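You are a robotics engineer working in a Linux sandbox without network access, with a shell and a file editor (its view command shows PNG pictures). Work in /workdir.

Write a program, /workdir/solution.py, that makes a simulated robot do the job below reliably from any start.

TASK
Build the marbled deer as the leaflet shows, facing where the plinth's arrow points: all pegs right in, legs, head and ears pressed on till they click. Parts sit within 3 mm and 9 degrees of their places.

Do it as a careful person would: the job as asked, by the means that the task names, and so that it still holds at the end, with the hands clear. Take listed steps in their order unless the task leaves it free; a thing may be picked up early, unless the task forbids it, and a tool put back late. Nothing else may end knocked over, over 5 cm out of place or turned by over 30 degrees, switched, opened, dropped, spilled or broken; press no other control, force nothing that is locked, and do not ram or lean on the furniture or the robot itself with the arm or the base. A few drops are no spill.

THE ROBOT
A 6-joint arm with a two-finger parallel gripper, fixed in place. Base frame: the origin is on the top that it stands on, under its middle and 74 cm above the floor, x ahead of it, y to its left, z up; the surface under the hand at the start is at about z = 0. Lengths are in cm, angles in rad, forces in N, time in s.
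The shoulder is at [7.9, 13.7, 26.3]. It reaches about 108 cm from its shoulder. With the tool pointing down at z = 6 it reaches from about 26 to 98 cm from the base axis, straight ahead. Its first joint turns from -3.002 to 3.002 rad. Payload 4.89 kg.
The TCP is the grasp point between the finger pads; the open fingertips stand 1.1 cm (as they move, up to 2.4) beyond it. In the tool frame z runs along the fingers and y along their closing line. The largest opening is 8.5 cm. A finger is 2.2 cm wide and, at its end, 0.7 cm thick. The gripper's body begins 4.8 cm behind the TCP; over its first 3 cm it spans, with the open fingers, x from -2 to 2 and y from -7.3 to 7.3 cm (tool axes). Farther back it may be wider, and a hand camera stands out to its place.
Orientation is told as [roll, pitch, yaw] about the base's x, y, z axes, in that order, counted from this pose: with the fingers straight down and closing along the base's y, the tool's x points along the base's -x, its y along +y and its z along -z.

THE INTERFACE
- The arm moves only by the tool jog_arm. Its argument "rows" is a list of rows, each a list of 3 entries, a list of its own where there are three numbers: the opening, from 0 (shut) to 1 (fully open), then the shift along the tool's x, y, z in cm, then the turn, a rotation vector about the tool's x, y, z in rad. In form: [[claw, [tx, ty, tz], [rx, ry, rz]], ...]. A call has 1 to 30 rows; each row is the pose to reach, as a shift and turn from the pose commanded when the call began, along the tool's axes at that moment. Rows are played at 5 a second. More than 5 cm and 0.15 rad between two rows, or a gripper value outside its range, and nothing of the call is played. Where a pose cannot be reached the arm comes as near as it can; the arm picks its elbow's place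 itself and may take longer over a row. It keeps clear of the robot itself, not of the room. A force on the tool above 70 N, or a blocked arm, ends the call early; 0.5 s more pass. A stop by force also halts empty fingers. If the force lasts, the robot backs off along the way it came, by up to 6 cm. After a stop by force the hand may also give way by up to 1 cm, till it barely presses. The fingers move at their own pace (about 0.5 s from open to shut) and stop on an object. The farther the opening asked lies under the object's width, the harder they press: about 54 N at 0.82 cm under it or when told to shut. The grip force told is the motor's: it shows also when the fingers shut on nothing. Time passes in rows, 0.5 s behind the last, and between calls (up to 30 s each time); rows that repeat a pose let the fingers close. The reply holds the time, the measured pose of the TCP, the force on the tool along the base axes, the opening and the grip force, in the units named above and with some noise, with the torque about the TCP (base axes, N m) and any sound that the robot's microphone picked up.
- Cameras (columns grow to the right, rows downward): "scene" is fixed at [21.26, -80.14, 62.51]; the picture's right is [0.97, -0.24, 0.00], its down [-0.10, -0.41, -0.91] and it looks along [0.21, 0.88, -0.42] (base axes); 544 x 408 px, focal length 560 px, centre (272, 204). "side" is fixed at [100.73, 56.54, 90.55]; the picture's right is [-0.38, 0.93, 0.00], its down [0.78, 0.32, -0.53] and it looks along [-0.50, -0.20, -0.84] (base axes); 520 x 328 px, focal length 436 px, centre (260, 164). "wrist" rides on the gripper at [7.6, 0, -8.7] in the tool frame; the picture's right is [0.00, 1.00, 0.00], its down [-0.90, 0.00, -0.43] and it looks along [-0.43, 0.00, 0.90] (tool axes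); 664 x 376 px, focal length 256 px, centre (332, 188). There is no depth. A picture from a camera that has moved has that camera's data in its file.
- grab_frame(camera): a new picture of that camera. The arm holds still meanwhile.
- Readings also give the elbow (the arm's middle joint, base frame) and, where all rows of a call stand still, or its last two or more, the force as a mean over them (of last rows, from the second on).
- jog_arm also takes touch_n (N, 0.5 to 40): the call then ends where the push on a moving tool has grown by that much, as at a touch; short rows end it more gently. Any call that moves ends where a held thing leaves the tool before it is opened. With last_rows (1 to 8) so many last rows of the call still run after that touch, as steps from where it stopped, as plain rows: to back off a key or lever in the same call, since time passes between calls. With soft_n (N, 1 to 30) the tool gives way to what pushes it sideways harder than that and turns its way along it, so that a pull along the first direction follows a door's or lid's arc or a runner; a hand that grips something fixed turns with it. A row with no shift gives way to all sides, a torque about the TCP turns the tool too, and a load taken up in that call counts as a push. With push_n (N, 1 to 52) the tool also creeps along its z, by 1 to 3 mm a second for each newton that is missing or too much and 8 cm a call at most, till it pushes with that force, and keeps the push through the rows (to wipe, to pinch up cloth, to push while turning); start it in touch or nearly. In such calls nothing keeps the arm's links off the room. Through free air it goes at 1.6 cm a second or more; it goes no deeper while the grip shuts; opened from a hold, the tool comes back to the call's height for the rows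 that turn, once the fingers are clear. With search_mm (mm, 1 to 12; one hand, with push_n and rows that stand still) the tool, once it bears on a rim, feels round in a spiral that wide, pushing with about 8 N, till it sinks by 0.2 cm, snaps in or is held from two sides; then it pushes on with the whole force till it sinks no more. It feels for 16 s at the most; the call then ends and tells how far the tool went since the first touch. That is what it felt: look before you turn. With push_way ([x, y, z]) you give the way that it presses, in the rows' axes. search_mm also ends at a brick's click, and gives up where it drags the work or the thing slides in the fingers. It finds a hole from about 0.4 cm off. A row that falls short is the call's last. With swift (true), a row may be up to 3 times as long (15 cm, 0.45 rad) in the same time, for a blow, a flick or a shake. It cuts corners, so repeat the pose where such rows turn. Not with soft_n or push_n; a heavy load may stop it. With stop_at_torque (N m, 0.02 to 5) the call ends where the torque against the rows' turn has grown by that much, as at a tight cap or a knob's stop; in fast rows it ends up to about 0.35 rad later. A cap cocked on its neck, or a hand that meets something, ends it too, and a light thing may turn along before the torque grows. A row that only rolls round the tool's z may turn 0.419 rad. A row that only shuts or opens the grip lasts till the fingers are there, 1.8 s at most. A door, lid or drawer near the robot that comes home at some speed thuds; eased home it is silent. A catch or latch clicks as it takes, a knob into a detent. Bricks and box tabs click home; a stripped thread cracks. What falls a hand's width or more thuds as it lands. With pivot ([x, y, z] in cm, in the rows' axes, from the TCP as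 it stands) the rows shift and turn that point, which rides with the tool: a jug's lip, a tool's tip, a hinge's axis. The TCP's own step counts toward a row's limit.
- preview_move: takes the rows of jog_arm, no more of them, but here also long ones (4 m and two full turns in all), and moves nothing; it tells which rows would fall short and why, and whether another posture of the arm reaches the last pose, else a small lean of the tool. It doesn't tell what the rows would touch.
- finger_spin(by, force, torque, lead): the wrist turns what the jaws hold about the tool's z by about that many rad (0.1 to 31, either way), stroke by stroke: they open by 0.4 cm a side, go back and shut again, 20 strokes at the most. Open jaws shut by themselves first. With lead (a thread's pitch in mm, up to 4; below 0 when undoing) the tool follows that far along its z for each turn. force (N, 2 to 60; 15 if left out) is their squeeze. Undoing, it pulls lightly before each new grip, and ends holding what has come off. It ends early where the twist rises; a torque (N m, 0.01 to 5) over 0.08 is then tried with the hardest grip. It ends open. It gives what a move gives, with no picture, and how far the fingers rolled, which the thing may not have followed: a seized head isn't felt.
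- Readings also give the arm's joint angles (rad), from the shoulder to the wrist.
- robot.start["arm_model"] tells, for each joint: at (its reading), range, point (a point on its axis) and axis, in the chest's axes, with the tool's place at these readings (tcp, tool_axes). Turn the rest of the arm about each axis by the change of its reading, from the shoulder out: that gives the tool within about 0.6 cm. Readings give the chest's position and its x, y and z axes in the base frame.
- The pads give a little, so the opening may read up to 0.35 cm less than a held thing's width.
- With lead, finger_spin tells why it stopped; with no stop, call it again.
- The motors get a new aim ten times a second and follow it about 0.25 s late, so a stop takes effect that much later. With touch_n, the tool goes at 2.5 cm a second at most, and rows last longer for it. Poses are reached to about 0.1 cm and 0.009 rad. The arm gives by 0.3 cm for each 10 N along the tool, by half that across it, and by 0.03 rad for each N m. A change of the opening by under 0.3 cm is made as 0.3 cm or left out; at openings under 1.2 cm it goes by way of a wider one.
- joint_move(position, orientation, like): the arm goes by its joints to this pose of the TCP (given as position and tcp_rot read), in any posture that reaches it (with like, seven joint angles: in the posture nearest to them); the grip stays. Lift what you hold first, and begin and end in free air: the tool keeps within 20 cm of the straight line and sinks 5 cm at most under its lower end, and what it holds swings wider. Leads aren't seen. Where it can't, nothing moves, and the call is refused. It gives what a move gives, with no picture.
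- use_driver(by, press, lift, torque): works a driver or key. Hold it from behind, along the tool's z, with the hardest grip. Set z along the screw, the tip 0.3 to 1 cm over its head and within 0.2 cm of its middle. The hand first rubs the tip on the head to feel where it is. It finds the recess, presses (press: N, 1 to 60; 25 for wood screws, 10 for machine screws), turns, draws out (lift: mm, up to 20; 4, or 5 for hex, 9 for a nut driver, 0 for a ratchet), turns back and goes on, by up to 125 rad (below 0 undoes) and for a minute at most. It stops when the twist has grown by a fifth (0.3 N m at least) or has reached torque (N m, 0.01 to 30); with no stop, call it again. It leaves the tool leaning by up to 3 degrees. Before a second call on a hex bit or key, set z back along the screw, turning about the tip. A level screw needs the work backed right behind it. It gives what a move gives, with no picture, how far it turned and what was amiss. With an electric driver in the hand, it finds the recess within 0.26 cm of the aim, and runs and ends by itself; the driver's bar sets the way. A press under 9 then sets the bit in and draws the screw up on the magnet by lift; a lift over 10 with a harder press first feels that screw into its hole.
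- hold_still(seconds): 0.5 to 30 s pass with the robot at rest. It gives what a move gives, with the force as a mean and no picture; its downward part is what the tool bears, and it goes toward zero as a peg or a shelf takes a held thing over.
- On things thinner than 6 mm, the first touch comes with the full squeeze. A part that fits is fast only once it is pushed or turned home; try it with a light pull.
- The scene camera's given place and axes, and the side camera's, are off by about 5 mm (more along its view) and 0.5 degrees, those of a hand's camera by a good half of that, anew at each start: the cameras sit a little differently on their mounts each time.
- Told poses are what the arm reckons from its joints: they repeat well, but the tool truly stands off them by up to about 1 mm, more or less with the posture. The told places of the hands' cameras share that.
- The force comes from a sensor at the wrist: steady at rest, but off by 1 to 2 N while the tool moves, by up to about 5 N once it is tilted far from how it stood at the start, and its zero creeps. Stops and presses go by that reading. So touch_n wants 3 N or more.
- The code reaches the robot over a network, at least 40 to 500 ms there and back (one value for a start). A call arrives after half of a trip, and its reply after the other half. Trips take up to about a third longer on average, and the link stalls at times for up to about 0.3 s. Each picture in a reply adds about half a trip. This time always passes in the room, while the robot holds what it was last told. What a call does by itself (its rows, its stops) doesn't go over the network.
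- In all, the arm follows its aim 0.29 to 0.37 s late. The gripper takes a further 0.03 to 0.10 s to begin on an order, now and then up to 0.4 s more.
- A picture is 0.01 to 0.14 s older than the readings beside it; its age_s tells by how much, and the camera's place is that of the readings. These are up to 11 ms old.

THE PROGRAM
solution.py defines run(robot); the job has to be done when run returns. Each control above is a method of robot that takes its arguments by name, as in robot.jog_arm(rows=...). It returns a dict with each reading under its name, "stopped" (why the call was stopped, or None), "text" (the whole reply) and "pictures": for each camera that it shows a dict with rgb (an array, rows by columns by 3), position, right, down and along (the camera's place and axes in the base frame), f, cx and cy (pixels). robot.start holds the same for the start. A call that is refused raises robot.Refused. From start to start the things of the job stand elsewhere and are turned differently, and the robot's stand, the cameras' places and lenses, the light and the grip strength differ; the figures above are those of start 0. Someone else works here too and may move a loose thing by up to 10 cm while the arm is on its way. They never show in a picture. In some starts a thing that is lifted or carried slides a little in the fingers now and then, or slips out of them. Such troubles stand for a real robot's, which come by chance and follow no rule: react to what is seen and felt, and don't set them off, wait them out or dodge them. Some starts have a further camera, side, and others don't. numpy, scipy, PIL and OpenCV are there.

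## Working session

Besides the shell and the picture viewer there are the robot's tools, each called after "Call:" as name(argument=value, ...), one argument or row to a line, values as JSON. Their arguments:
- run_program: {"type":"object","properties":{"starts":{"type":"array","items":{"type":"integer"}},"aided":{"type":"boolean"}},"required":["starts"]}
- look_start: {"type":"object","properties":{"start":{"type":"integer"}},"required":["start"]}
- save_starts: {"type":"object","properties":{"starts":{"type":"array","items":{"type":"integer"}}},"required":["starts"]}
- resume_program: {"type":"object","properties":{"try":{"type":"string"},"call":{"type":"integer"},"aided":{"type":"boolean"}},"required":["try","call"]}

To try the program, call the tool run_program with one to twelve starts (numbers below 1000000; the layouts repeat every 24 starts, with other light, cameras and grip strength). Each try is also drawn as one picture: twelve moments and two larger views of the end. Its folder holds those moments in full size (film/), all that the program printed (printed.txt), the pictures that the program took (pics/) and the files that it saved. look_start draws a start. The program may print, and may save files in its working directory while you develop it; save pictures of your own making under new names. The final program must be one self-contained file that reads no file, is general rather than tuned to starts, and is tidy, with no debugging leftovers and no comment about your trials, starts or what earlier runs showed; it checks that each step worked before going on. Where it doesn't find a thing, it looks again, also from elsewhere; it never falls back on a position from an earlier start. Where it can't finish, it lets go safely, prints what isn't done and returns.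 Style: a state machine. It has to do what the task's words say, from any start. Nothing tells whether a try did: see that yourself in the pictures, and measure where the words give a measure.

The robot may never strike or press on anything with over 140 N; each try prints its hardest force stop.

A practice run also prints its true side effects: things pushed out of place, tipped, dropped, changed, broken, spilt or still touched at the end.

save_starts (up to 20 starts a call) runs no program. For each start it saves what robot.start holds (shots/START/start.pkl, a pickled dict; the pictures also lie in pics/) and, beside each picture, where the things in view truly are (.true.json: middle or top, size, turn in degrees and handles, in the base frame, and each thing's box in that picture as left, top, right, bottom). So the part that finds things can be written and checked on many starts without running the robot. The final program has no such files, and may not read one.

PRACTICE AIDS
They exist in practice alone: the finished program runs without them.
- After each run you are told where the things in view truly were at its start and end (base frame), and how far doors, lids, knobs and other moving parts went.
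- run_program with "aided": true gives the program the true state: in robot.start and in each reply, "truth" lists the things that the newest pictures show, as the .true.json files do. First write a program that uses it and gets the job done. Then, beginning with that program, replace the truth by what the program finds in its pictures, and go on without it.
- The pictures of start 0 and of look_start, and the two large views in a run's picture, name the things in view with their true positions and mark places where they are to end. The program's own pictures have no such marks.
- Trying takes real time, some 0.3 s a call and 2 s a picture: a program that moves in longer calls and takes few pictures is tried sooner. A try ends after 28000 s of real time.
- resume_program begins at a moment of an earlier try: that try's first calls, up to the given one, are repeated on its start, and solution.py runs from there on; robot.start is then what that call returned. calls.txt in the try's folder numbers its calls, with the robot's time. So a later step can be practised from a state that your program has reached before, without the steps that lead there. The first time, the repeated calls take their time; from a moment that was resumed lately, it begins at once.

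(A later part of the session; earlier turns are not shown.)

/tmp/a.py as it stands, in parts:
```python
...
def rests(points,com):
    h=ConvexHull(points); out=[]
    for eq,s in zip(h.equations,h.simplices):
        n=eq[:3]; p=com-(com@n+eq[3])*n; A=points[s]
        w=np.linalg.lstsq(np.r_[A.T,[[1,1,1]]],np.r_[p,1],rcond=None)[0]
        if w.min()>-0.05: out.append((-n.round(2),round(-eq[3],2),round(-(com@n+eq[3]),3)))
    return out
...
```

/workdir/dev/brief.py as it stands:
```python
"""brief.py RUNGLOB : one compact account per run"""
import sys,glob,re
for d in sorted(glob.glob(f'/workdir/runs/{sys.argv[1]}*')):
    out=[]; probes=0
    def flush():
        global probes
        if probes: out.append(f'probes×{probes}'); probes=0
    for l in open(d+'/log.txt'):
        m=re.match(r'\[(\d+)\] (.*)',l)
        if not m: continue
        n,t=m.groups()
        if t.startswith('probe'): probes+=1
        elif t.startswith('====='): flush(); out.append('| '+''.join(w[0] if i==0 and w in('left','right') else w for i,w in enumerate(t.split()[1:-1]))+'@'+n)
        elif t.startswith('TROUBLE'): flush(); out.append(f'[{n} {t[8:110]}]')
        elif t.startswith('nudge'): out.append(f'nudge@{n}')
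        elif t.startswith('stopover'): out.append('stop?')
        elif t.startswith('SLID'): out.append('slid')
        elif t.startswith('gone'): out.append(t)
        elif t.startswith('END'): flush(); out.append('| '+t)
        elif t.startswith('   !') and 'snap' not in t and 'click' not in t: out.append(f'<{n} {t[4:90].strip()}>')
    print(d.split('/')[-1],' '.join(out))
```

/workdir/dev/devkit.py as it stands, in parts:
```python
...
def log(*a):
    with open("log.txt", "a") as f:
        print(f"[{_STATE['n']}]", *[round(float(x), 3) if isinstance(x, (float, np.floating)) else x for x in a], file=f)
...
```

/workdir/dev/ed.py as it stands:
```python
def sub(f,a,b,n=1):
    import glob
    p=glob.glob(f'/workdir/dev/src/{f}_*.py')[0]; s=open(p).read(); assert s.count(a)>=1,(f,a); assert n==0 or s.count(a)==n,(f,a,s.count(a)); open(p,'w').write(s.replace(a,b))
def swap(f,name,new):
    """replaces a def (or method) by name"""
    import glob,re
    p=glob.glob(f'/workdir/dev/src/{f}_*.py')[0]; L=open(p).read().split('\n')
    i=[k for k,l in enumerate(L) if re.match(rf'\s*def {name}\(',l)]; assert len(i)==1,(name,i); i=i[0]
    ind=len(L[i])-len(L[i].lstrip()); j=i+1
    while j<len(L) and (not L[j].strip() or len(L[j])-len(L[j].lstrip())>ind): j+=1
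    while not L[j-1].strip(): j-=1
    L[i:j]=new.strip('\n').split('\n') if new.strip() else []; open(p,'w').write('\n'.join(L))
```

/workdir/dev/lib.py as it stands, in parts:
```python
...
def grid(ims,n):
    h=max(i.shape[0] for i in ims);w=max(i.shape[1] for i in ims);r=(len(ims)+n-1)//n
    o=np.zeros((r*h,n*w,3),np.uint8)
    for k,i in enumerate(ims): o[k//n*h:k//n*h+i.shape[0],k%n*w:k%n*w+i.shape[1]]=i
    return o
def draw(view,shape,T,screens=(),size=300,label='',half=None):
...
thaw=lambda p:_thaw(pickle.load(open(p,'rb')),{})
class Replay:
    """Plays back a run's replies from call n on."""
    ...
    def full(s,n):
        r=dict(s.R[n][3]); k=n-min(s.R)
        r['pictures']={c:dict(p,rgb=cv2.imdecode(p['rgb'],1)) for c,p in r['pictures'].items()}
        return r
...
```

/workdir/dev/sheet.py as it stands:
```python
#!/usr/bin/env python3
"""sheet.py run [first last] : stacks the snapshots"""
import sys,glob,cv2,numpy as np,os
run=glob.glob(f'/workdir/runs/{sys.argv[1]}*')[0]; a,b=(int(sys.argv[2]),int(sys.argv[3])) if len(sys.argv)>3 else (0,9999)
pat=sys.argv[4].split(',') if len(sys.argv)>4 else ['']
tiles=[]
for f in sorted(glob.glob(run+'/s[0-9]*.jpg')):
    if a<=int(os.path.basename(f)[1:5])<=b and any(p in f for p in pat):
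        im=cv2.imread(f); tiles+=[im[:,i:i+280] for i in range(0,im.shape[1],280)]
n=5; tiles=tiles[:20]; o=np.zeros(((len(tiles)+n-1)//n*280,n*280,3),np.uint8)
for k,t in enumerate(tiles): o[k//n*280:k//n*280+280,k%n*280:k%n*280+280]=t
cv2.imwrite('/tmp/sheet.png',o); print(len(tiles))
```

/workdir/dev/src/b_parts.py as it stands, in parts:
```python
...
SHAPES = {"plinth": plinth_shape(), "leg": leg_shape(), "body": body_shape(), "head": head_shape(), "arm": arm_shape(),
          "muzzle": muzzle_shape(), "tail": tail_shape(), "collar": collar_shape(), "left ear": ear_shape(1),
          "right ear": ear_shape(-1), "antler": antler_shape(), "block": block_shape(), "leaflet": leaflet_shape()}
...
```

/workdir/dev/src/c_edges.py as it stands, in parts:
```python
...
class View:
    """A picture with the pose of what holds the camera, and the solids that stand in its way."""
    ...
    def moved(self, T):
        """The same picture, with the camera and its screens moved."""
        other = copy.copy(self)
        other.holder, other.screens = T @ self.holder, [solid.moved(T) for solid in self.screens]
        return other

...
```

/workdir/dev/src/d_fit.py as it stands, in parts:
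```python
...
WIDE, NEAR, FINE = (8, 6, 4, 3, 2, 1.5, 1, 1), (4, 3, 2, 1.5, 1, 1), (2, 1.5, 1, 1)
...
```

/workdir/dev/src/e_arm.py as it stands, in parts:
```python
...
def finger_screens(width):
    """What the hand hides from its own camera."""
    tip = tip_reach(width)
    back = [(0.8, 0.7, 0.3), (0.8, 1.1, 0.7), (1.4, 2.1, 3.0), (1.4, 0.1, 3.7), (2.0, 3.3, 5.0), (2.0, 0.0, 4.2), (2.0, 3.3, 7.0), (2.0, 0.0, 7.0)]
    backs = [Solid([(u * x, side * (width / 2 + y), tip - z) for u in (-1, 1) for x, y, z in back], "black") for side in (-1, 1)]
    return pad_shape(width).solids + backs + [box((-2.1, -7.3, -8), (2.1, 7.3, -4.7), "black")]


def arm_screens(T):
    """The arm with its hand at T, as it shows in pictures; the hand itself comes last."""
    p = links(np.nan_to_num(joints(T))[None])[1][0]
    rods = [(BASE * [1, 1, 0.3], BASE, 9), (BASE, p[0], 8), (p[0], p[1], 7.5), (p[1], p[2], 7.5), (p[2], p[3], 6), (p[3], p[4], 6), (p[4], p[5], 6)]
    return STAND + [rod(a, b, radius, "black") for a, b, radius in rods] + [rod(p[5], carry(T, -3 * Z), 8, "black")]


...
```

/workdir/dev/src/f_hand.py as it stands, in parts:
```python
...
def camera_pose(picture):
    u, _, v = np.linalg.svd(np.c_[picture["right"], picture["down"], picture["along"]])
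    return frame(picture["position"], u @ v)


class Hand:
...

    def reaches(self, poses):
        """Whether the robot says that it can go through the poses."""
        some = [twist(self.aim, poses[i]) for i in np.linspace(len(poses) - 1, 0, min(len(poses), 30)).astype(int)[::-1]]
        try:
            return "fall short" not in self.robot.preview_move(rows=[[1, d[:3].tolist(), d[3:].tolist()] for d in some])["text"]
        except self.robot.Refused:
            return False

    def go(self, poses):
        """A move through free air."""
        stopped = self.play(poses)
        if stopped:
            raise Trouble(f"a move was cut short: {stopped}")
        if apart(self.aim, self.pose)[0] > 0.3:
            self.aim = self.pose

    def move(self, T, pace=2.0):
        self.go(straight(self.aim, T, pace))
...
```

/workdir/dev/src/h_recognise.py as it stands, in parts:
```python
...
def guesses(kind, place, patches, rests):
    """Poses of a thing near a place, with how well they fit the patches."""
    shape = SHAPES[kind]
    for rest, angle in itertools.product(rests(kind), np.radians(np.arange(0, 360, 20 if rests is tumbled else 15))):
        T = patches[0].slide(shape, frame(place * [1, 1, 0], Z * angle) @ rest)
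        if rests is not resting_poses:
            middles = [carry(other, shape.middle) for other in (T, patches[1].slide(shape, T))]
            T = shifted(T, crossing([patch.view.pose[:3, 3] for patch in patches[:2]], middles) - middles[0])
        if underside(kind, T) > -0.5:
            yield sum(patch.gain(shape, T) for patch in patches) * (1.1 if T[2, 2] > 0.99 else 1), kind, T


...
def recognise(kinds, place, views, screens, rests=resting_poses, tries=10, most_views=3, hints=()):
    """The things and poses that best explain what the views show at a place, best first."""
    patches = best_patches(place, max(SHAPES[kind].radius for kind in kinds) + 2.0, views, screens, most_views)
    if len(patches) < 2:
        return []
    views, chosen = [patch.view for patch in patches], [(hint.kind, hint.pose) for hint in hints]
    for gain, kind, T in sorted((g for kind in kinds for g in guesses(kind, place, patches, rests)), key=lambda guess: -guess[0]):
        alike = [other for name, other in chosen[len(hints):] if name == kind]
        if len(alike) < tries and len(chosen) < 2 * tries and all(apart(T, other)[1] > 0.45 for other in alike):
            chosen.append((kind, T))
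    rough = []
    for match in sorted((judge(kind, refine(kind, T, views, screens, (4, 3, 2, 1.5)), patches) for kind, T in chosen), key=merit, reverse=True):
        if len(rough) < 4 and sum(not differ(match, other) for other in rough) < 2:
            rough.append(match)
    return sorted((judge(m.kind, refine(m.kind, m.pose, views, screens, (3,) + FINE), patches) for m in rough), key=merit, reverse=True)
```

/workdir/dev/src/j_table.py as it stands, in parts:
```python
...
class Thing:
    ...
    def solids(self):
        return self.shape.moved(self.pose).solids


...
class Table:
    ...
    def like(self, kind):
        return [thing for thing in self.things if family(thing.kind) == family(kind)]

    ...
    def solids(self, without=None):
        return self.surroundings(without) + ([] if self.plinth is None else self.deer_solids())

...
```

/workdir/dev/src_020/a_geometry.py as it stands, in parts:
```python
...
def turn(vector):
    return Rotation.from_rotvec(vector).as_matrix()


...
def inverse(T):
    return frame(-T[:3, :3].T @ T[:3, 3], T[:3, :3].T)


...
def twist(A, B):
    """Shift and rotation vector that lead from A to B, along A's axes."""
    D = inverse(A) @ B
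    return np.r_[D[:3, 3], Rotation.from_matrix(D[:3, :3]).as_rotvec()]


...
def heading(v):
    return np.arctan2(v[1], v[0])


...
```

```bash
cd /workdir; cat > /tmp/e5.py <<'E'
from ed import *
swap('f','reaches','''
    def reaches(self, poses):
        """Whether the robot says that it can go through the poses, as far as they lie within less than a full turn."""
        rows = [np.zeros(6)]
        for pose in poses:
            row = twist(self.aim, pose)
            other = row[3:] * (1 - 2 * np.pi / max(np.linalg.norm(row[3:]), 1e-9))
            row[3:] = min(row[3:].copy(), other, key=lambda vector: np.linalg.norm(vector - rows[-1][3:]))
            if np.linalg.norm(row[3:]) > 5:
                break
            rows.append(row)
        some = [rows[i] for i in np.linspace(len(rows) - 1, 0, min(len(rows), 30)).astype(int)[::-1]]
        try:
            return "fall short" not in self.robot.preview_move(rows=[[1, row[:3].tolist(), row[3:].tolist()] for row in some])["text"]
        except self.robot.Refused:
            return True
''')
E
PYTHONPATH=/workdir/dev python3 /tmp/e5.py; sed -i "s/and 'click' not in t:/and 'click' not in t and not t.startswith(\"   !  ['stops\"):/" dev/brief.py; awk -F'[][]' '$2>=91 && $2<=135' runs/024_start101/log.txt | grep -v preview | cut -c1-170 | head -24; sed -n '/^\[10[0-6]\]/p' runs/024_start101/calls.log | cut -c1-170; cat dev/pic.py; ls runs/024_start101 | grep -v "^[sk]"
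```

```text
[91] camera [-0.365  0.222 -0.668 -0.002 -0.005  0.   ] plinth 0.89 [ 38.13  -49.091  -0.011]
[91] at ease right ear 2.966 True
[91] at ease left ear inf False
[91] ===== left ear EARLY 205
[98] inspect left ear 0.846 [-0.19  0.98  0.06  0.7 ] [('right ear', 0.62, -0.2)]
[98] at ease left ear inf False
[100] nudge [-4.788 13.156  0.   ] 0.3
[112] inspect right ear 0.197 [0.16 0.98 0.12 0.66] [('right ear', 0.19, 0.5)]
[112] TROUBLE examine the left ear can't be made out where it was
[125] gone block
[125] gone antler
[125] gone antler
[125] spot wood [ 56. -61.   2.] [('block', 0.18, 1.0), ('block', 0.15, 1.0)]
[125] spot gold [ 60. -60.   5.] [('antler', 0.23, -0.1), ('antler', 0.22, -0.1)]
[125] spot gold [ 56. -57.   5.] [('antler', 0.24, -0.1), ('antler', 0.21, -0.1)]
[128] spot gold [ 66. -71.   3.] [('antler', 0.04, 0.4), ('antler', 0.03, 0.0)]
[128] spot blue [ 71. -56.   1.] [('left ear', 0.9, 0.1), ('right ear', 0.6, -0.2)]
[128] search [ 54. -37.   1.] ['antler', 'block']
[134] search [ 86. -49.   1.] ['antler', 'block']
[100] t=251.1 jog_arm 2  p=[72.32, -68.91, 6.66] F=[-0.8, -0.5, 0.0] M=[0.09, -0.09, 0.05] w=0.88 g=0.1  
[101] t=251.9 jog_arm 1  p=[72.32, -68.92, 6.68] F=[-1.02, -0.59, -0.16] M=[0.11, -0.1, 0.06] w=0.88 g=0.0  
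[102] t=255.8 jog_arm 16 {'touch_n': 5} p=[72.68, -70.06, 2.88] F=[-1.0, -1.3, -0.1] M=[0.18, -0.11, 0.08] w=0.88 g=0.0  
[103] t=262.4 jog_arm 30 {'touch_n': 8} p=[68.69, -58.77, 2.89] F=[-1.0, -1.3, -0.5] M=[0.18, -0.13, 0.07] w=0.88 g=0.0  
[104] t=264.1 jog_arm 5 {'touch_n': 8} p=[67.94, -56.85, 2.86] F=[-0.7, -1.4, 0.4] M=[0.22, -0.08, 0.06] w=0.88 g=0.1  
[105] t=264.9 jog_arm 1  p=[68.06, -57.15, 2.85] F=[-1.5, -0.6, -0.2] M=[0.1, -0.19, 0.07] w=0.88 g=0.0  
[106] t=267.0 jog_arm 7  p=[67.63, -56.07, 6.68] F=[-0.8, -0.8, -0.7] M=[0.11, -0.11, 0.05] w=0.88 g=0.0  
"""pic.py RUN n n n : the wrist pictures of those calls -> /tmp/pic.png"""
exec(open('/workdir/dev/lib.py').read())
rp=Replay(sys.argv[1]); ims=[]
for n in map(int,sys.argv[2:]):
    while not rp.R[n][3]['pictures']: n-=1
    im=list(rp.full(n)['pictures'].values())[0]['rgb'][::-1,::-1,::-1].copy(); cv2.putText(im,str(n),(3,14),0,.5,(0,255,255),1); ims.append(im)
cv2.imwrite('/tmp/pic.png',grid(ims,2))
calls.log
calls.txt
film
film.png
log.txt
pics
printed.txt
replies.pkl
```

```bash
cd /workdir; python3 dev/pic.py 024_start101 94 98 109 112 119 125; ls runs/024_start101/film
```

```text
00_0s.png
01_43s.png
02_134s.png
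03_264s.png
04_418s.png
05_652s.png
06_995s.png
07_1227s.png
08_1513s.png
09_1867s.png
10_2557s.png
11_2978s.png
```

View /tmp/pic.png

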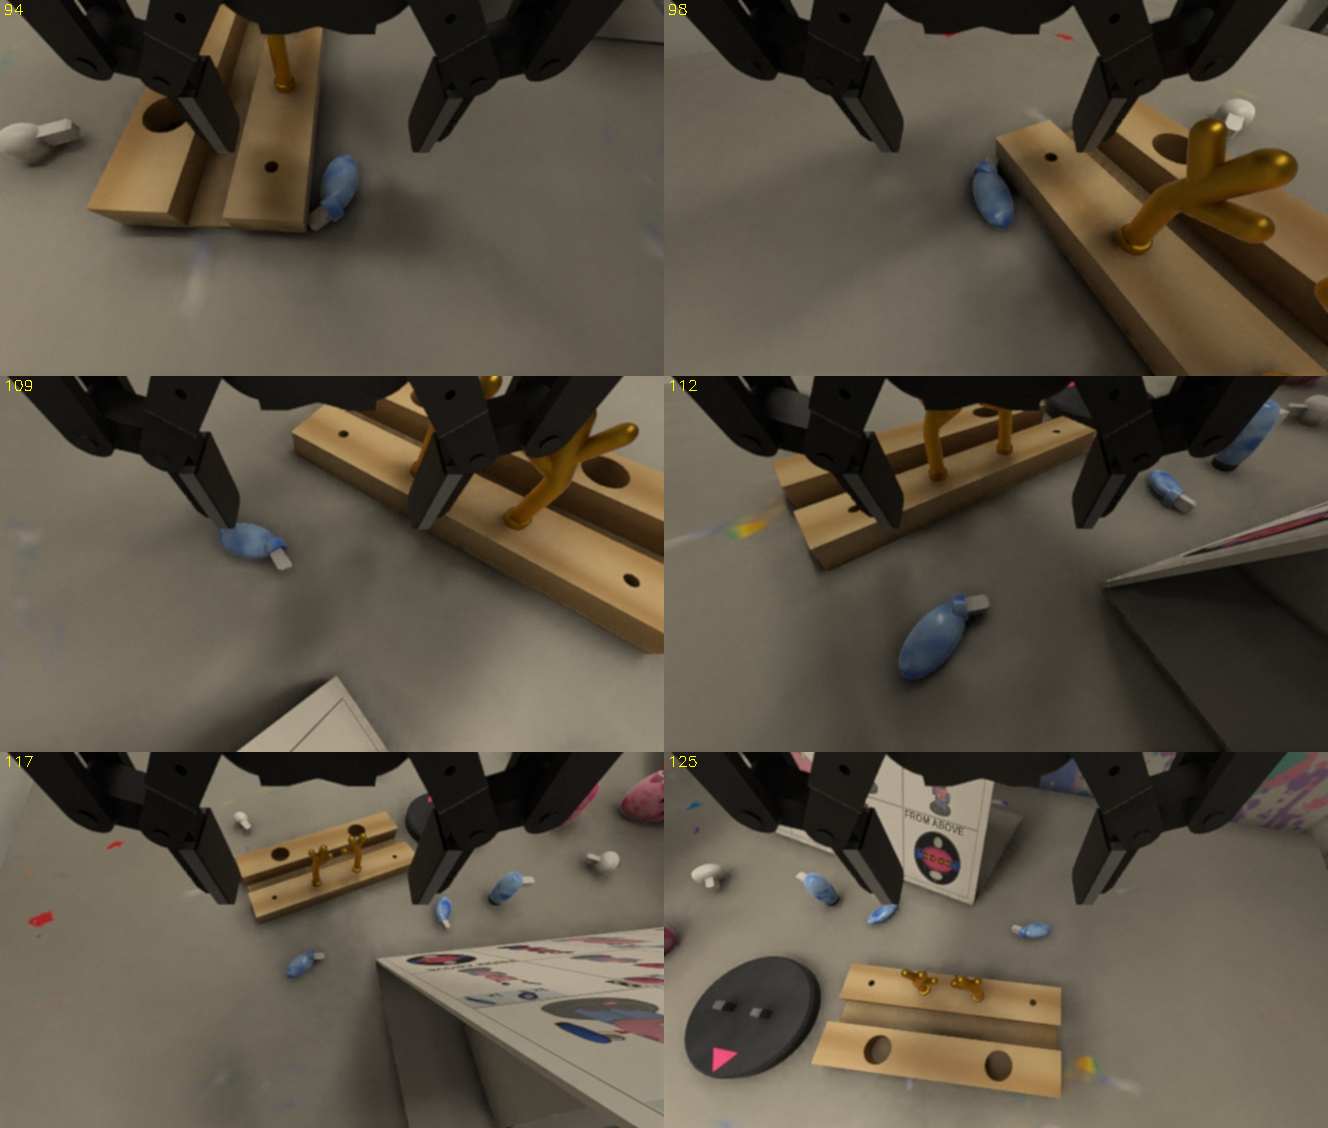

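```bash
cd /workdir; grep -E "block|gold" runs/024_start101/log.txt | cut -c1-130 | sed -n '1,5p;9,22p'; cat dev/src/i_survey.py | sed -n 1,45p
```

```text
[47] spot wood [ 57. -62.   2.] [('block', 0.79, 1.0), ('block', 0.51, 1.0)]
[69] spot gold [ 63. -64.   4.] [('antler', 0.74, 1.0), ('antler', 0.74, 1.0)]
[69] spot gold [ 60. -60.   5.] [('antler', 0.72, 1.0), ('antler', 0.72, 1.0)]
[125] gone block
[125] spot wood [ 56. -61.   2.] [('block', 0.18, 1.0), ('block', 0.15, 1.0)]
[128] search [ 54. -37.   1.] ['antler', 'block']
[134] search [ 86. -49.   1.] ['antler', 'block']
[142] search [ 42. -53.   1.] ['antler', 'block']
[148] search [ 54. -77.   1.] ['antler', 'block']
[154] search [ 30. -65.   1.] ['antler', 'block']
[160] search [ 30. -33.   1.] ['antler', 'block']
[173] spot gold [29.  2.  5.] [('antler', 0.0, -0.0), ('antler', 0.0, 0.0)]
[176] spot gold [  2. -37.   6.] [('antler', 0.04, 0.0), ('antler', 0.03, 0.4)]
[176] search [ 22. -53.   1.] ['antler', 'block']
[182] search [50. -5.  1.] ['antler', 'block']
[189] search [ 34. -97.   1.] ['antler', 'block']
[198] search [ 14. -41.   1.] ['antler', 'block']
[207] spot gold [ -3. -43.   1.] [('antler', 0.04, 0.3), ('antler', 0.04, -0.1)]
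[207] search [ 18. -21.   1.] ['antler', 'block']
# ---------------------------------------------------------------- finding things from afar

def find_dark_disc(views):
    """The place within reach at which the views most agree on a dark disc of the plinth's size, and their vote."""
    steps = np.arange(-100.0, 101)
    grid = np.stack(np.meshgrid(steps, steps, [1.2]), -1)[:, :, 0]
    radius = np.hypot(*np.meshgrid(*[np.arange(-11, 12)] * 2))
    kernels = [mask / mask.sum() for mask in (radius < 5.5, (radius > 8) & (radius < 11))]
    votes = 0
    for view in views:
        shown = view.shows(grid).astype(float)
        dark = likeness(view.sample(view.project(grid)), "black") * shown
        (disc, disc_shown), (around, around_shown) = ([cv2.filter2D(image, -1, kernel) for image in (dark, shown)] for kernel in kernels)
        votes = votes + disc - (0.35 + around / np.maximum(around_shown, 0.2)) * disc_shown
    return grid[np.unravel_index(votes.argmax(), votes.shape)], votes.max()


def open_pixels(view, screens):
    """Which pixels show neither the robot nor the screens."""
    coarse = np.stack(np.meshgrid(*[np.arange(1.5, n, 4) for n in view.size]), -1)
    hit = first_hit(view.screens + list(screens), view.pose[:3, 3], view.rays(coarse.reshape(-1, 2)), 0.15)
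    free = cv2.erode(np.isinf(hit).reshape(coarse.shape[:2]).astype(np.uint8), np.ones((3, 3), np.uint8))
    return cv2.resize(free, tuple(view.size.tolist()), interpolation=cv2.INTER_NEAREST) > 0


def find_board(views, origins, slope, size, reach, screens=()):
    """A patterned board, as the plane on which the views show the same pattern: its frame and their vote.

    The planes tried stand on the x axes of the origins and lean toward y; the board may lie reach along that axis.
    """
    across, up = np.arange(-reach - size[0] // 2, reach + size[0] // 2 + 1), np.arange(2, size[1])
    from_cell = np.array([[1, 0, across[0]], [0, slope, slope * up[0]], [0, 1, up[0]], [0, 0, 1]])
    layers = []
    for view in views:
        pattern = cv2.GaussianBlur(np.log(view.rgb[..., 1] + 0.15), (0, 0), 2)
        lens = np.array([[view.f, 0, view.centre[0]], [0, view.f, view.centre[1]], [0, 0, 1]]) @ inverse(view.pose)[:3]
        layers.append((np.dstack([pattern * 0 + 1, pattern]) * open_pixels(view, screens)[..., None], lens, view.pose[:3, 3]))
    cells = np.stack(np.meshgrid(range(len(across)), range(len(up)), [1]), -1)[:, :, 0]
    best = (None, -np.inf)
    for origin in origins:
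        total, own, count = np.zeros((3, len(up), len(across)), np.float32)
        for image, lens, eye in layers:
            if unit(carry(inverse(origin), eye)) @ unit([0, -1, slope]) < 0.15:
                continue
            to_pixel = lens @ origin @ from_cell
```

```bash
cd /workdir; cat > /tmp/e6.py <<'E'
from ed import *
sub('h','''    for rest, angle in itertools.product(rests(kind), np.radians(np.arange(0, 360, 20 if rests is tumbled else 15))):''',
'''    for rest, angle in itertools.product(rests(kind), np.radians(np.arange(0, 360, 3 if kind == "block" else 20 if rests is tumbled else 15))):''')
sub('h','''    rough = []
    for match in sorted((judge(kind, refine(kind, T, views, screens, (4, 3, 2, 1.5)), patches) for kind, T in chosen), key=merit, reverse=True):''',
'''    rough, windows = [], WIDE if kinds == ["block"] else (4, 3, 2, 1.5)
    for match in sorted((judge(kind, refine(kind, T, views, screens, windows), patches) for kind, T in chosen), key=merit, reverse=True):''')
E
cat > /tmp/t3.py <<'E'
exec(open('/workdir/dev/lib.py').read())
def views_of(run,b,a,z):
    rp=Replay(run); V=[]; w=8.5
    for n in sorted(rp.R):
        r=rp.R[n][3]; w=min(r.get('width',w),8.5)
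        if a<=n<=z and 'wrist' in r['pictures']:
            p=rp.full(n)['pictures']['wrist']; H=camera_pose(p)@inverse(b.hand.camera.told)
            v=View(p,H,b.hand.camera,[s.moved(H) for s in finger_screens(w)]+arm_screens(H)[:-1]); v.n=n; V.append(v)
    return V
b=thaw(glob.glob('/workdir/runs/024_start101/k0091*')[0]); V=views_of('024_start101',b,113,125); tb=b.table
old=tb.like('block')[0]; tb.things=[t for t in tb.things if t.kind not in('block','antler')]
t=time.time(); M=recognise(['block'],np.array([56,-61,2.]),V,tb.solids()); print([(round(m.score,2),m.pose[:2,3],np.degrees(heading(m.pose[:3,0])).round()) for m in M],time.time()-t,old.pose[:2,3],np.degrees(heading(old.pose[:3,0])))
cv2.imwrite('/tmp/a.png',grid([draw(v,SHAPES['block'],M[0].pose,tb.solids(),400) for v in V],3))
E
OMP_NUM_THREADS=1 python3 /tmp/t3.py; PYTHONPATH=dev python3 /tmp/e6.py;  OMP_NUM_THREADS=1 python3 /tmp/t3.py; sed -n '/^def views_of/,/return V/p' /tmp/t3.py >> dev/lib.py
```

```text
[(np.float64(0.17), array([ 55.597, -60.891]), np.float64(-32.0)), (np.float64(0.15), array([ 55.683, -60.786]), np.float64(149.0)), (np.float64(0.11), array([ 55.556, -61.115]), np.float64(90.0)), (np.float64(0.08), array([ 54.667, -61.923]), np.float64(121.0))] 1.0027642250061035 [ 58.916 -64.15 ] -47.56126402076544
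[(np.float64(0.83), array([ 55.805, -60.981]), np.float64(-37.0)), (np.float64(0.49), array([ 55.805, -60.971]), np.float64(143.0)), (np.float64(0.13), array([ 53.305, -63.016]), np.float64(-9.0)), (np.float64(0.11), array([ 55.548, -61.118]), np.float64(90.0))] 1.984936237335205 [ 58.916 -64.15 ] -47.56126402076544
```

```bash
cd /workdir; awk -F'[][]' '$2>=118 && $2<=300' runs/024_start96/log.txt | grep -vE "preview|no way|inspect|spot" | cut -c1-150 | awk '!/touch|probe/ || c++<14' | head -50; awk -F'[][]' '$2>=712 && $2<=726' runs/024_start96/log.txt | cut -c1-150 | head; sed -n '/^\[72[0-4]\]/p' runs/024_start96/calls.log | cut -c1-150
```

```text
[118] at ease right ear 3.399 True
[118] at ease left ear 2.957 True
[118] ===== left leg  297
[127] grasp 1.9 width 4.047 line [0. 1. 0.] along [-0.8  0.  -0.6] lean 0.767
[128] before grip 0.967 164.0 [ 0.023  0.002 -0.067]
[132] gripped -0.157
[134] in hand 0.9 0.902 -0.013 [ 0.01  0.03  0.02 -0.02  0.01 -0.02] [-0.03  0.03  0.09 -0.02  0.01 -0.03]
[141] in hand 0.9 0.908 0.004 [ 0.02  0.02  0.01 -0.05  0.    0.  ] [ 0.01  0.02  0.03 -0.05  0.    0.  ]
[141] deer 0.927 428.0 [ 0.086  0.03  -0.05   0.    -0.002 -0.001]
[144] in hand 0.971 0.97 -0.002 [ 0.02  0.03  0.01 -0.05  0.    0.  ] [ 0.03  0.04  0.   -0.05  0.    0.  ]
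[144] deer 0.919 630.0 [ 0.102  0.033 -0.034  0.    -0.002 -0.002]
[149] touch 4 1.576 [-0.118  0.502  0.3  ]
[152] touch 7 1.576 [-0.127  0.325  0.46 ]
[155] probe [0.16 0.   0.  ]
[158] touch 4 1.565 [ 0.191 -0.043  0.979]
[161] touch 7 1.555 [ 0.441 -0.076  0.858]
[164] probe [ 0.    0.16 -0.  ]
[167] touch 4 1.576 [-0.2   -0.063  0.241]
[170] touch 7 1.566 [-0.3   -0.162  0.261]
[173] probe [-0.16 -0.   -0.  ]
[176] touch 4 0.117 [0.064 0.069 1.38 ]
[177] push 20 0.077
[178]    !  ['heard: snap']
[178] push 30 -0.053
[185] CHECK left leg 0.913 293.0 [ 0.011  0.038 -0.023  0.002  0.01   0.028] deer 0.872
[185] ===== right leg  405
[195] grasp 2.5 width 4.047 line [-0. -1. -0.] along [-0.6  0.  -0.8] lean 0.949
[196] before grip 0.961 186.0 [-0.014 -0.031  0.107]
[199] touched down -0.002
[202] gripped -0.157
[204] in hand 0.818 0.892 0.081 [ 0.1   0.07  0.07 -0.01  0.01  0.  ] [0.11 0.09 0.08 0.01 0.   0.01]
[204] SLID
[211] in hand 0.89 0.917 0.015 [-0.01 -0.    0.01 -0.01 -0.   -0.  ] [-0.03  0.01  0.06 -0.01 -0.02 -0.  ]
[211] deer 0.974 737.0 [ 0.077 -0.027 -0.013  0.002 -0.004  0.   ]
[214] in hand 0.749 0.743 -0.001 [ 0.   -0.02  0.01 -0.    0.    0.01] [-0.02 -0.02  0.03 -0.    0.    0.01]
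[214] deer 0.969 1175.0 [ 0.07  -0.027 -0.013  0.002 -0.004 -0.001]
[218] touch 4 0.71 [-0.937 -1.922 -0.68 ]
[221] touch 7 0.14 [-0.425 -0.005  1.242]
[222] push 20 0.09
[223] push 30 -0.201
[224]    !  ['heard: snap']
[224] push 38 -0.321
[231] CHECK right leg 0.852 132.0 [-0.119 -0.072 -0.065 -0.001  0.011 -0.007] deer 0.878
[231] ===== body  482
[239] grasp 0.0 width 1.21 line [-0. -1. -0.] along [ 0. -0. -1.] lean 0.002
[240] before grip 0.97 184.0 [-0.012 -0.029  0.003]
[244] gripped -0.02
[246] in hand 0.934 0.94 0.008 [-0.    0.01  0.   -0.02 -0.   -0.01] [-0.02  0.01  0.02 -0.02  0.   -0.01]
[252] in hand 0.901 0.911 0.005 [-0.    0.01  0.   -0.02 -0.   -0.02] [-0.04  0.01  0.04 -0.02  0.   -0.03]
[252] deer 0.948 624.0 [-0.016 -0.02  -0.029  0.    -0.003 -0.002]
[713] inspect collar 0.883 [ 0.  0.  1. -0.] [('collar', 0.8, -1.0)]
[714]    preview (row 23: joint 6 at its end (1 is at the shoulder); short by 0.1 cm and 2.95 rad; another 
[714] no way True
[716] grasp 2.0 width 4.975 line [-0.6  0.8  0. ] along [ 0.1  0.1 -1. ] lean 0.175
[717] before grip 0.899 180.0 [-0.011 -0.012 -0.004]
[721] touched down -0.013
[723]    ! stopped in row 7: the force on the tool passed its limit at 70 N (the readings a ['stops so far: 1, the hardest at 70 N']
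[724]    !  ['stops so far: 1, the hardest at 70 N']
[724] gripped 0.045
[725]    !  ['stops so far: 1, the hardest at 70 N']
[720] t=1353.1 jog_arm 16 {'touch_n': 6} p=[16.1, 25.28, 2.38] F=[-0.1, -0.2, 0.7] M=[0.02, -0.02, 0.02] w=6.24 g=0.1  
[721] t=1355.6 jog_arm 10 {'touch_n': 3} p=[16.13, 25.29, 2.01] F=[0.5, 1.0, 2.1] M=[-0.04, 0.06, -0.04] w=6.24 g=0.4 stopped in row 9: the force on t
[722] t=1356.6 jog_arm 1  p=[16.12, 25.3, 2.22] F=[-0.2, -0.3, 0.7] M=[0.03, -0.02, -0.01] w=6.24 g=0.1  
[723] t=1359.5 jog_arm 7  p=[16.08, 25.33, 2.35] F=[-0.12, -0.01, 4.15] M=[0.01, 0.04, 0.0] w=5.02 g=47.6 stopped in row 7: the force on the tool pass
[724] t=1360.8 jog_arm 2  p=[16.08, 25.32, 2.3] F=[-0.06, 0.06, 1.01] M=[-0.01, -0.02, 0.01] w=5.02 g=47.4  ['stops so far: 1, the hardest at 70 N']
```

```bash
cd /workdir; awk -F'[][]' '$2>=253 && $2<=560' runs/024_start96/log.txt | grep -vE "preview|no way|inspect|spot|touch 4" | cut -c1-130 | sed 's/  */ /g' | tr '\n' ';' | cut -c1-3800; grep camera runs/024_start96/log.txt; python3 dev/sheet.py 024_start96 225 560 check seat inhand
```

```text
[256] in hand 0.907 0.908 -0.008 [-0. 0.01 0. -0.02 -0. -0.02] [-0.01 0.01 0.02 -0.03 -0. -0.05];[256] deer 0.964 864.0 [-0.019 -0.016 -0.034 0.001 -0.003 -0.003];[264] touch 7 1.421 [-0.257 0.295 1.091];[267] probe [ 0.16 -0. -0. ];[273] touch 7 1.4 [-0.002 0.008 1.48 ];[276] probe [-0.16 0. 0. ];[282] touch 7 1.421 [-0.408 -0.077 1.272];[285] probe [ 0. -0.16 0. ];[291] touch 7 1.281 [-0.406 -0.714 1.382];[294] touch 10 1.281 [ 0.024 -0.053 1.56 ];[297] touch 13 1.191 [ 1.07 0.746 -1.355];[305] in hand 0.863 0.885 0.017 [-0. 0.01 0. -0.02 0. -0.03] [-0.03 0.01 0.03 -0.03 0. -0.04];[305] deer 0.935 627.0 [-0.014 0.003 -0.018 0.001 -0.002 -0.003];[309] in hand 0.884 0.904 0.02 [-0. 0.01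 0. -0.02 -0. -0.03] [-0.01 0.01 0.01 -0.03 -0. -0.06];[309] deer 0.951 865.0 [-0.016 0.004 -0.028 0.001 -0.002 -0.003];[317] touch 7 1.387 [0.545 0.06 1.008];[320] probe [ 0.16 -0. -0. ];[326] touch 7 1.417 [-0.217 -0.312 0.831];[329] probe [-0.16 0. 0. ];[335] touch 7 1.398 [0.175 0.353 0.449];[338] probe [ 0. -0.16 0. ];[344] touch 7 1.278 [-0.372 0.195 0.941];[347] touch 10 1.278 [-0.257 0.388 1.18 ];[350] touch 13 1.268 [0.261 0.374 0.939];[354] probe [-0. 0.16 -0. ];[360] touch 7 1.427 [0.002 0.243 1.29 ];[363] probe [ 0.16 -0.16 0. ];[369] touch 7 1.297 [-0.086 0.158 0.94 ];[372] touch 10 1.297 [-0.671 0.125 1.122];[375] touch 13 1.297 [-0.7 -0.579 1.093];[379] probe [ 0.16 0.16 -0. ];[385] touch 7 1.396 [-0.114 -0.057 0.7 ];[388] probe [-0.16 0.16 -0. ];[394] touch 7 1.388 [-0.006 -0.8 0.711];[397] probe [-0.16 -0.16 0. ];[403] touch 7 1.298 [ 0.789 -1.397 1.279];[406] touch 10 1.278 [ 0.081 -0.702 1.101];[409] touch 13 1.238 [ 0.156 -0.279 0.65 ];[412] probe [ 0.32 -0. -0. ];[418] touch 7 1.416 [0.357 0.317 1.098];[420] probe [-0.32 0. 0. ];[426] touch 7 1.408 [-0.012 0.242 1.32 ];[429] probe [ 0. -0.32 0. ];[435] touch 7 1.278 [ 0.055 -0.427 1.15 ];[438] touch 10 1.278 [0.134 0.167 1.289];[441] touch 13 1.278 [-0.077 0.244 1.12 ];[445] probe [-0. 0.32 -0. ];[451] touch 7 1.437 [-0.18 0.081 0.85 ];[454] probe [ 0.32 -0.16 0. ];[460] touch 7 1.386 [0.187 0.213 1.079];[462] probe [ 0.32 0.16 -0. ];[468] touch 7 1.416 [0.255 0.366 1.059];[469] TROUBLE insert the body does not go in;[487] gone antler;[487] search [45. 44. 1.] ['antler'];[494] search [53. 32. 1.] ['antler'];[523] grasp 0.0 width 1.21 line [1. 0. 0.] along [ 0. -0. -1.] lean 0.002;[524] before grip 0.97 182.0 [ 0.032 -0.007 0.001];[528] gripped -0.02;[530] in hand 0.902 0.917 0.015 [ 0.01 0. 0.01 -0.01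 0.01 -0. ] [ 0.03 0.01 0.06 -0.01 0. -0.01];[537] in hand 0.867 0.859 -0.01 [ 0.02 0. 0.02 -0.02 -0.01 -0.01] [ 0.04 0.01 0.02 -0.02 -0.01 -0.01];[537] deer 0.91 686.0 [ 0.043 0.004 -0.03 0.002 -0.003 -0.004];[540] in hand 0.961 0.97 0.004 [ 0.02 0. 0.02 -0.01 0. -0. ] [ 0.01 -0. 0.04 -0.01 0. -0. ];[540] deer 0.913 869.0 [ 0.033 -0.006 -0.022 0.003 -0.003 -0.003];[551] CHECK body 0.944 382.0 [-0.034 -0.015 -0.007 0.004 0.001 -0.007] deer 0.911;[551] ===== left arm 884;[560] grasp 0.2 width 2.624 line [0. 1. 0.] along [ 0. 0. -1.] lean 0.005;
[48] camera [-0.103  0.257  0.484  0.003  0.002  0.001] plinth 0.923 [49.225 27.944  0.002]
[86] camera [-0.032  0.22   0.527  0.001 -0.001  0.002] plinth 0.904 [49.227 27.939 -0.003]
4
```

View /tmp/sheet.png

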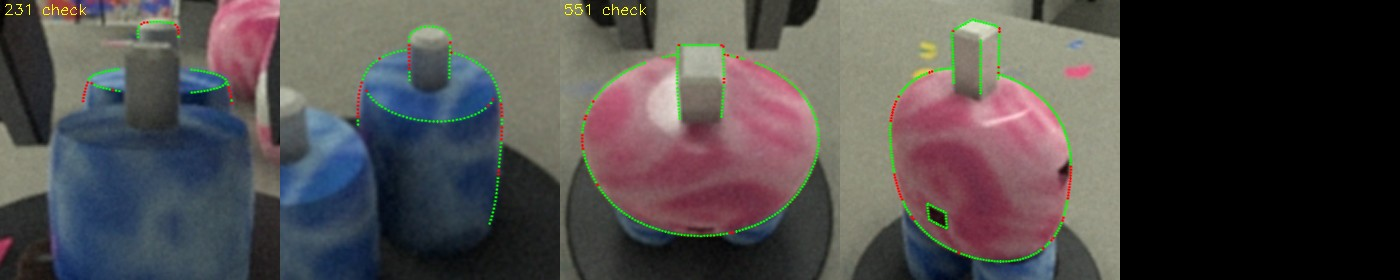

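```bash
cd /workdir; cat > /tmp/s.py <<'E'
import glob,re
for f in sorted(glob.glob('/workdir/runs/02[014]*/log.txt')):
    L=open(f).read().split('\n'); sec=None; out=[]
    for l in L:
        if '=====' in l: sec=l.split('===== ')[1]
        l=re.sub(' +',' ',l).replace('[ ','[').replace(' ]',']')
        if 'CHECK' in l and 'leg' in l and sec and 'leg' in sec: v=l.split('[')[2].split(']')[0].split(); out.append('L('+l.split()[5].split('.')[0]+' '+' '.join(v[i] for i in(0,1,3,4))+')')
        if sec and sec.startswith('body'):
            if 'grasp' in l: out.append('line'+l.split('line ')[1].split(']')[0])
            if 'in hand' in l: last=l[l.index('[',3):]
            if 'touch 4' in l and last: out.append(last+' t4='+l.split()[3]); last=None
    if out: print(f.split('/')[-2][4:],' '.join(out)[:330])
E
python3 /tmp/s.py
```

```text
start48 L(297 0.008 0.025 0.001 0.004) L(152 -0.033 -0.018 -0.003 0.008) line[1. 0. 0. [-0.023 -0.003 0.025 0.002 0.007 0.023] t4=-0.104
start50 L(295 -0.005 0.023 0.005 0.006) L(275 0.006 -0.005 0.003 0.005) line[0. 1. 0. [-0.024 0.006 -0.007 -0.002 0.003 0.004] t4=1.242
start57 L(337 0.048 -0.012 -0.003 -0.006) L(137 -0.067 0.001 -0.001 0.011) line[-0. -1. -0. [0.018 0.001 -0.02 -0.002 -0.003 0.001] t4=1.431
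start69 L(322 0.057 -0.002 -0.002 -0.01) L(299 -0.007 0.027 0.003 0.) line[-0. -1. -0. [0.038 0.004 -0.038 -0.007 -0.008 -0.023] t4=1.341
start71 L(302 0.017 0.014 0.001 0.001) L(155 -0.079 -0.04 -0.003 0.014) line[1. 0. 0. [-0.013 -0.005 0.014 -0.001 0.007 0.016] t4=-0.007
start75 L(250 -0.022 0.005 0.008 0.009) L(300 -0.002 0.002 0.007 0.001) line[0. 1. 0. [0.078 0. 0.078 0.003 -0.016 0.014] t4=0.152
start73 L(276 0.013 0.012 -0.001 0.003) L(262 0.001 0.023 0.001 0.005) line[1. 0. 0. [-0.02 -0. -0. 0.01 -0. -0.02] [-0.05 -0. 0.03 0.01 0. -0.02] t4=0.013
start76 L(253 -0.017 -0.019 -0.004 0.001) L(158 -0.077 -0.019 -0.003 0.006) line[1. 0. 0. [-0.03 -0.01 -0. 0. -0.01 -0.] [-0.11 -0.01 0.05 -0. 0. -0.] t4=-0.011
start77 L(269 0.001 0.022 -0.002 0.002) L(265 -0.019 0.017 -0.004 0.007) line[-0. -1. -0. [0. 0. 0.01 -0.01 -0. -0.02] [-0. -0. 0.03 -0.01 -0. -0.03] t4=1.231
start78 L(252 -0.018 -0.005 0.004 0.009) L(291 -0.004 0.01 0. 0.006) line[-1. -0. -0. [-0.01 0. -0.01 0. -0. -0.01] [-0.01 0. -0.03 0. -0. -0.01] t4=-0.019
start101 L(263 0.004 0. -0. 0.002) L(289 -0.007 -0.014 -0.004 -0.001) line[-1. -0. -0. [0.01 0. -0. -0. -0. 0.] [0.04 0. -0.04 -0. -0. 0.01] t4=-0.121
start96 L(293 0.011 0.038 0.002 0.01) L(132 -0.119 -0.072 -0.001 0.011) line[-0. -1. -0. [-0. 0.01 0. -0.02 -0. -0.02] [-0.01 0.01 0.02 -0.03 -0. -0.05] t4=1.421 [-0. 0.01 0. -0.02 -0. -0.03] [-0.01 0.01 0.01 -0.03 -0. -0.06] t4=1.397 line[1. 0. 0. [0.02 0. 0.02 -0.01 0. -0.] [0.01 -0. 0.04 -0.01 0. -0.] t4=-0.018
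```

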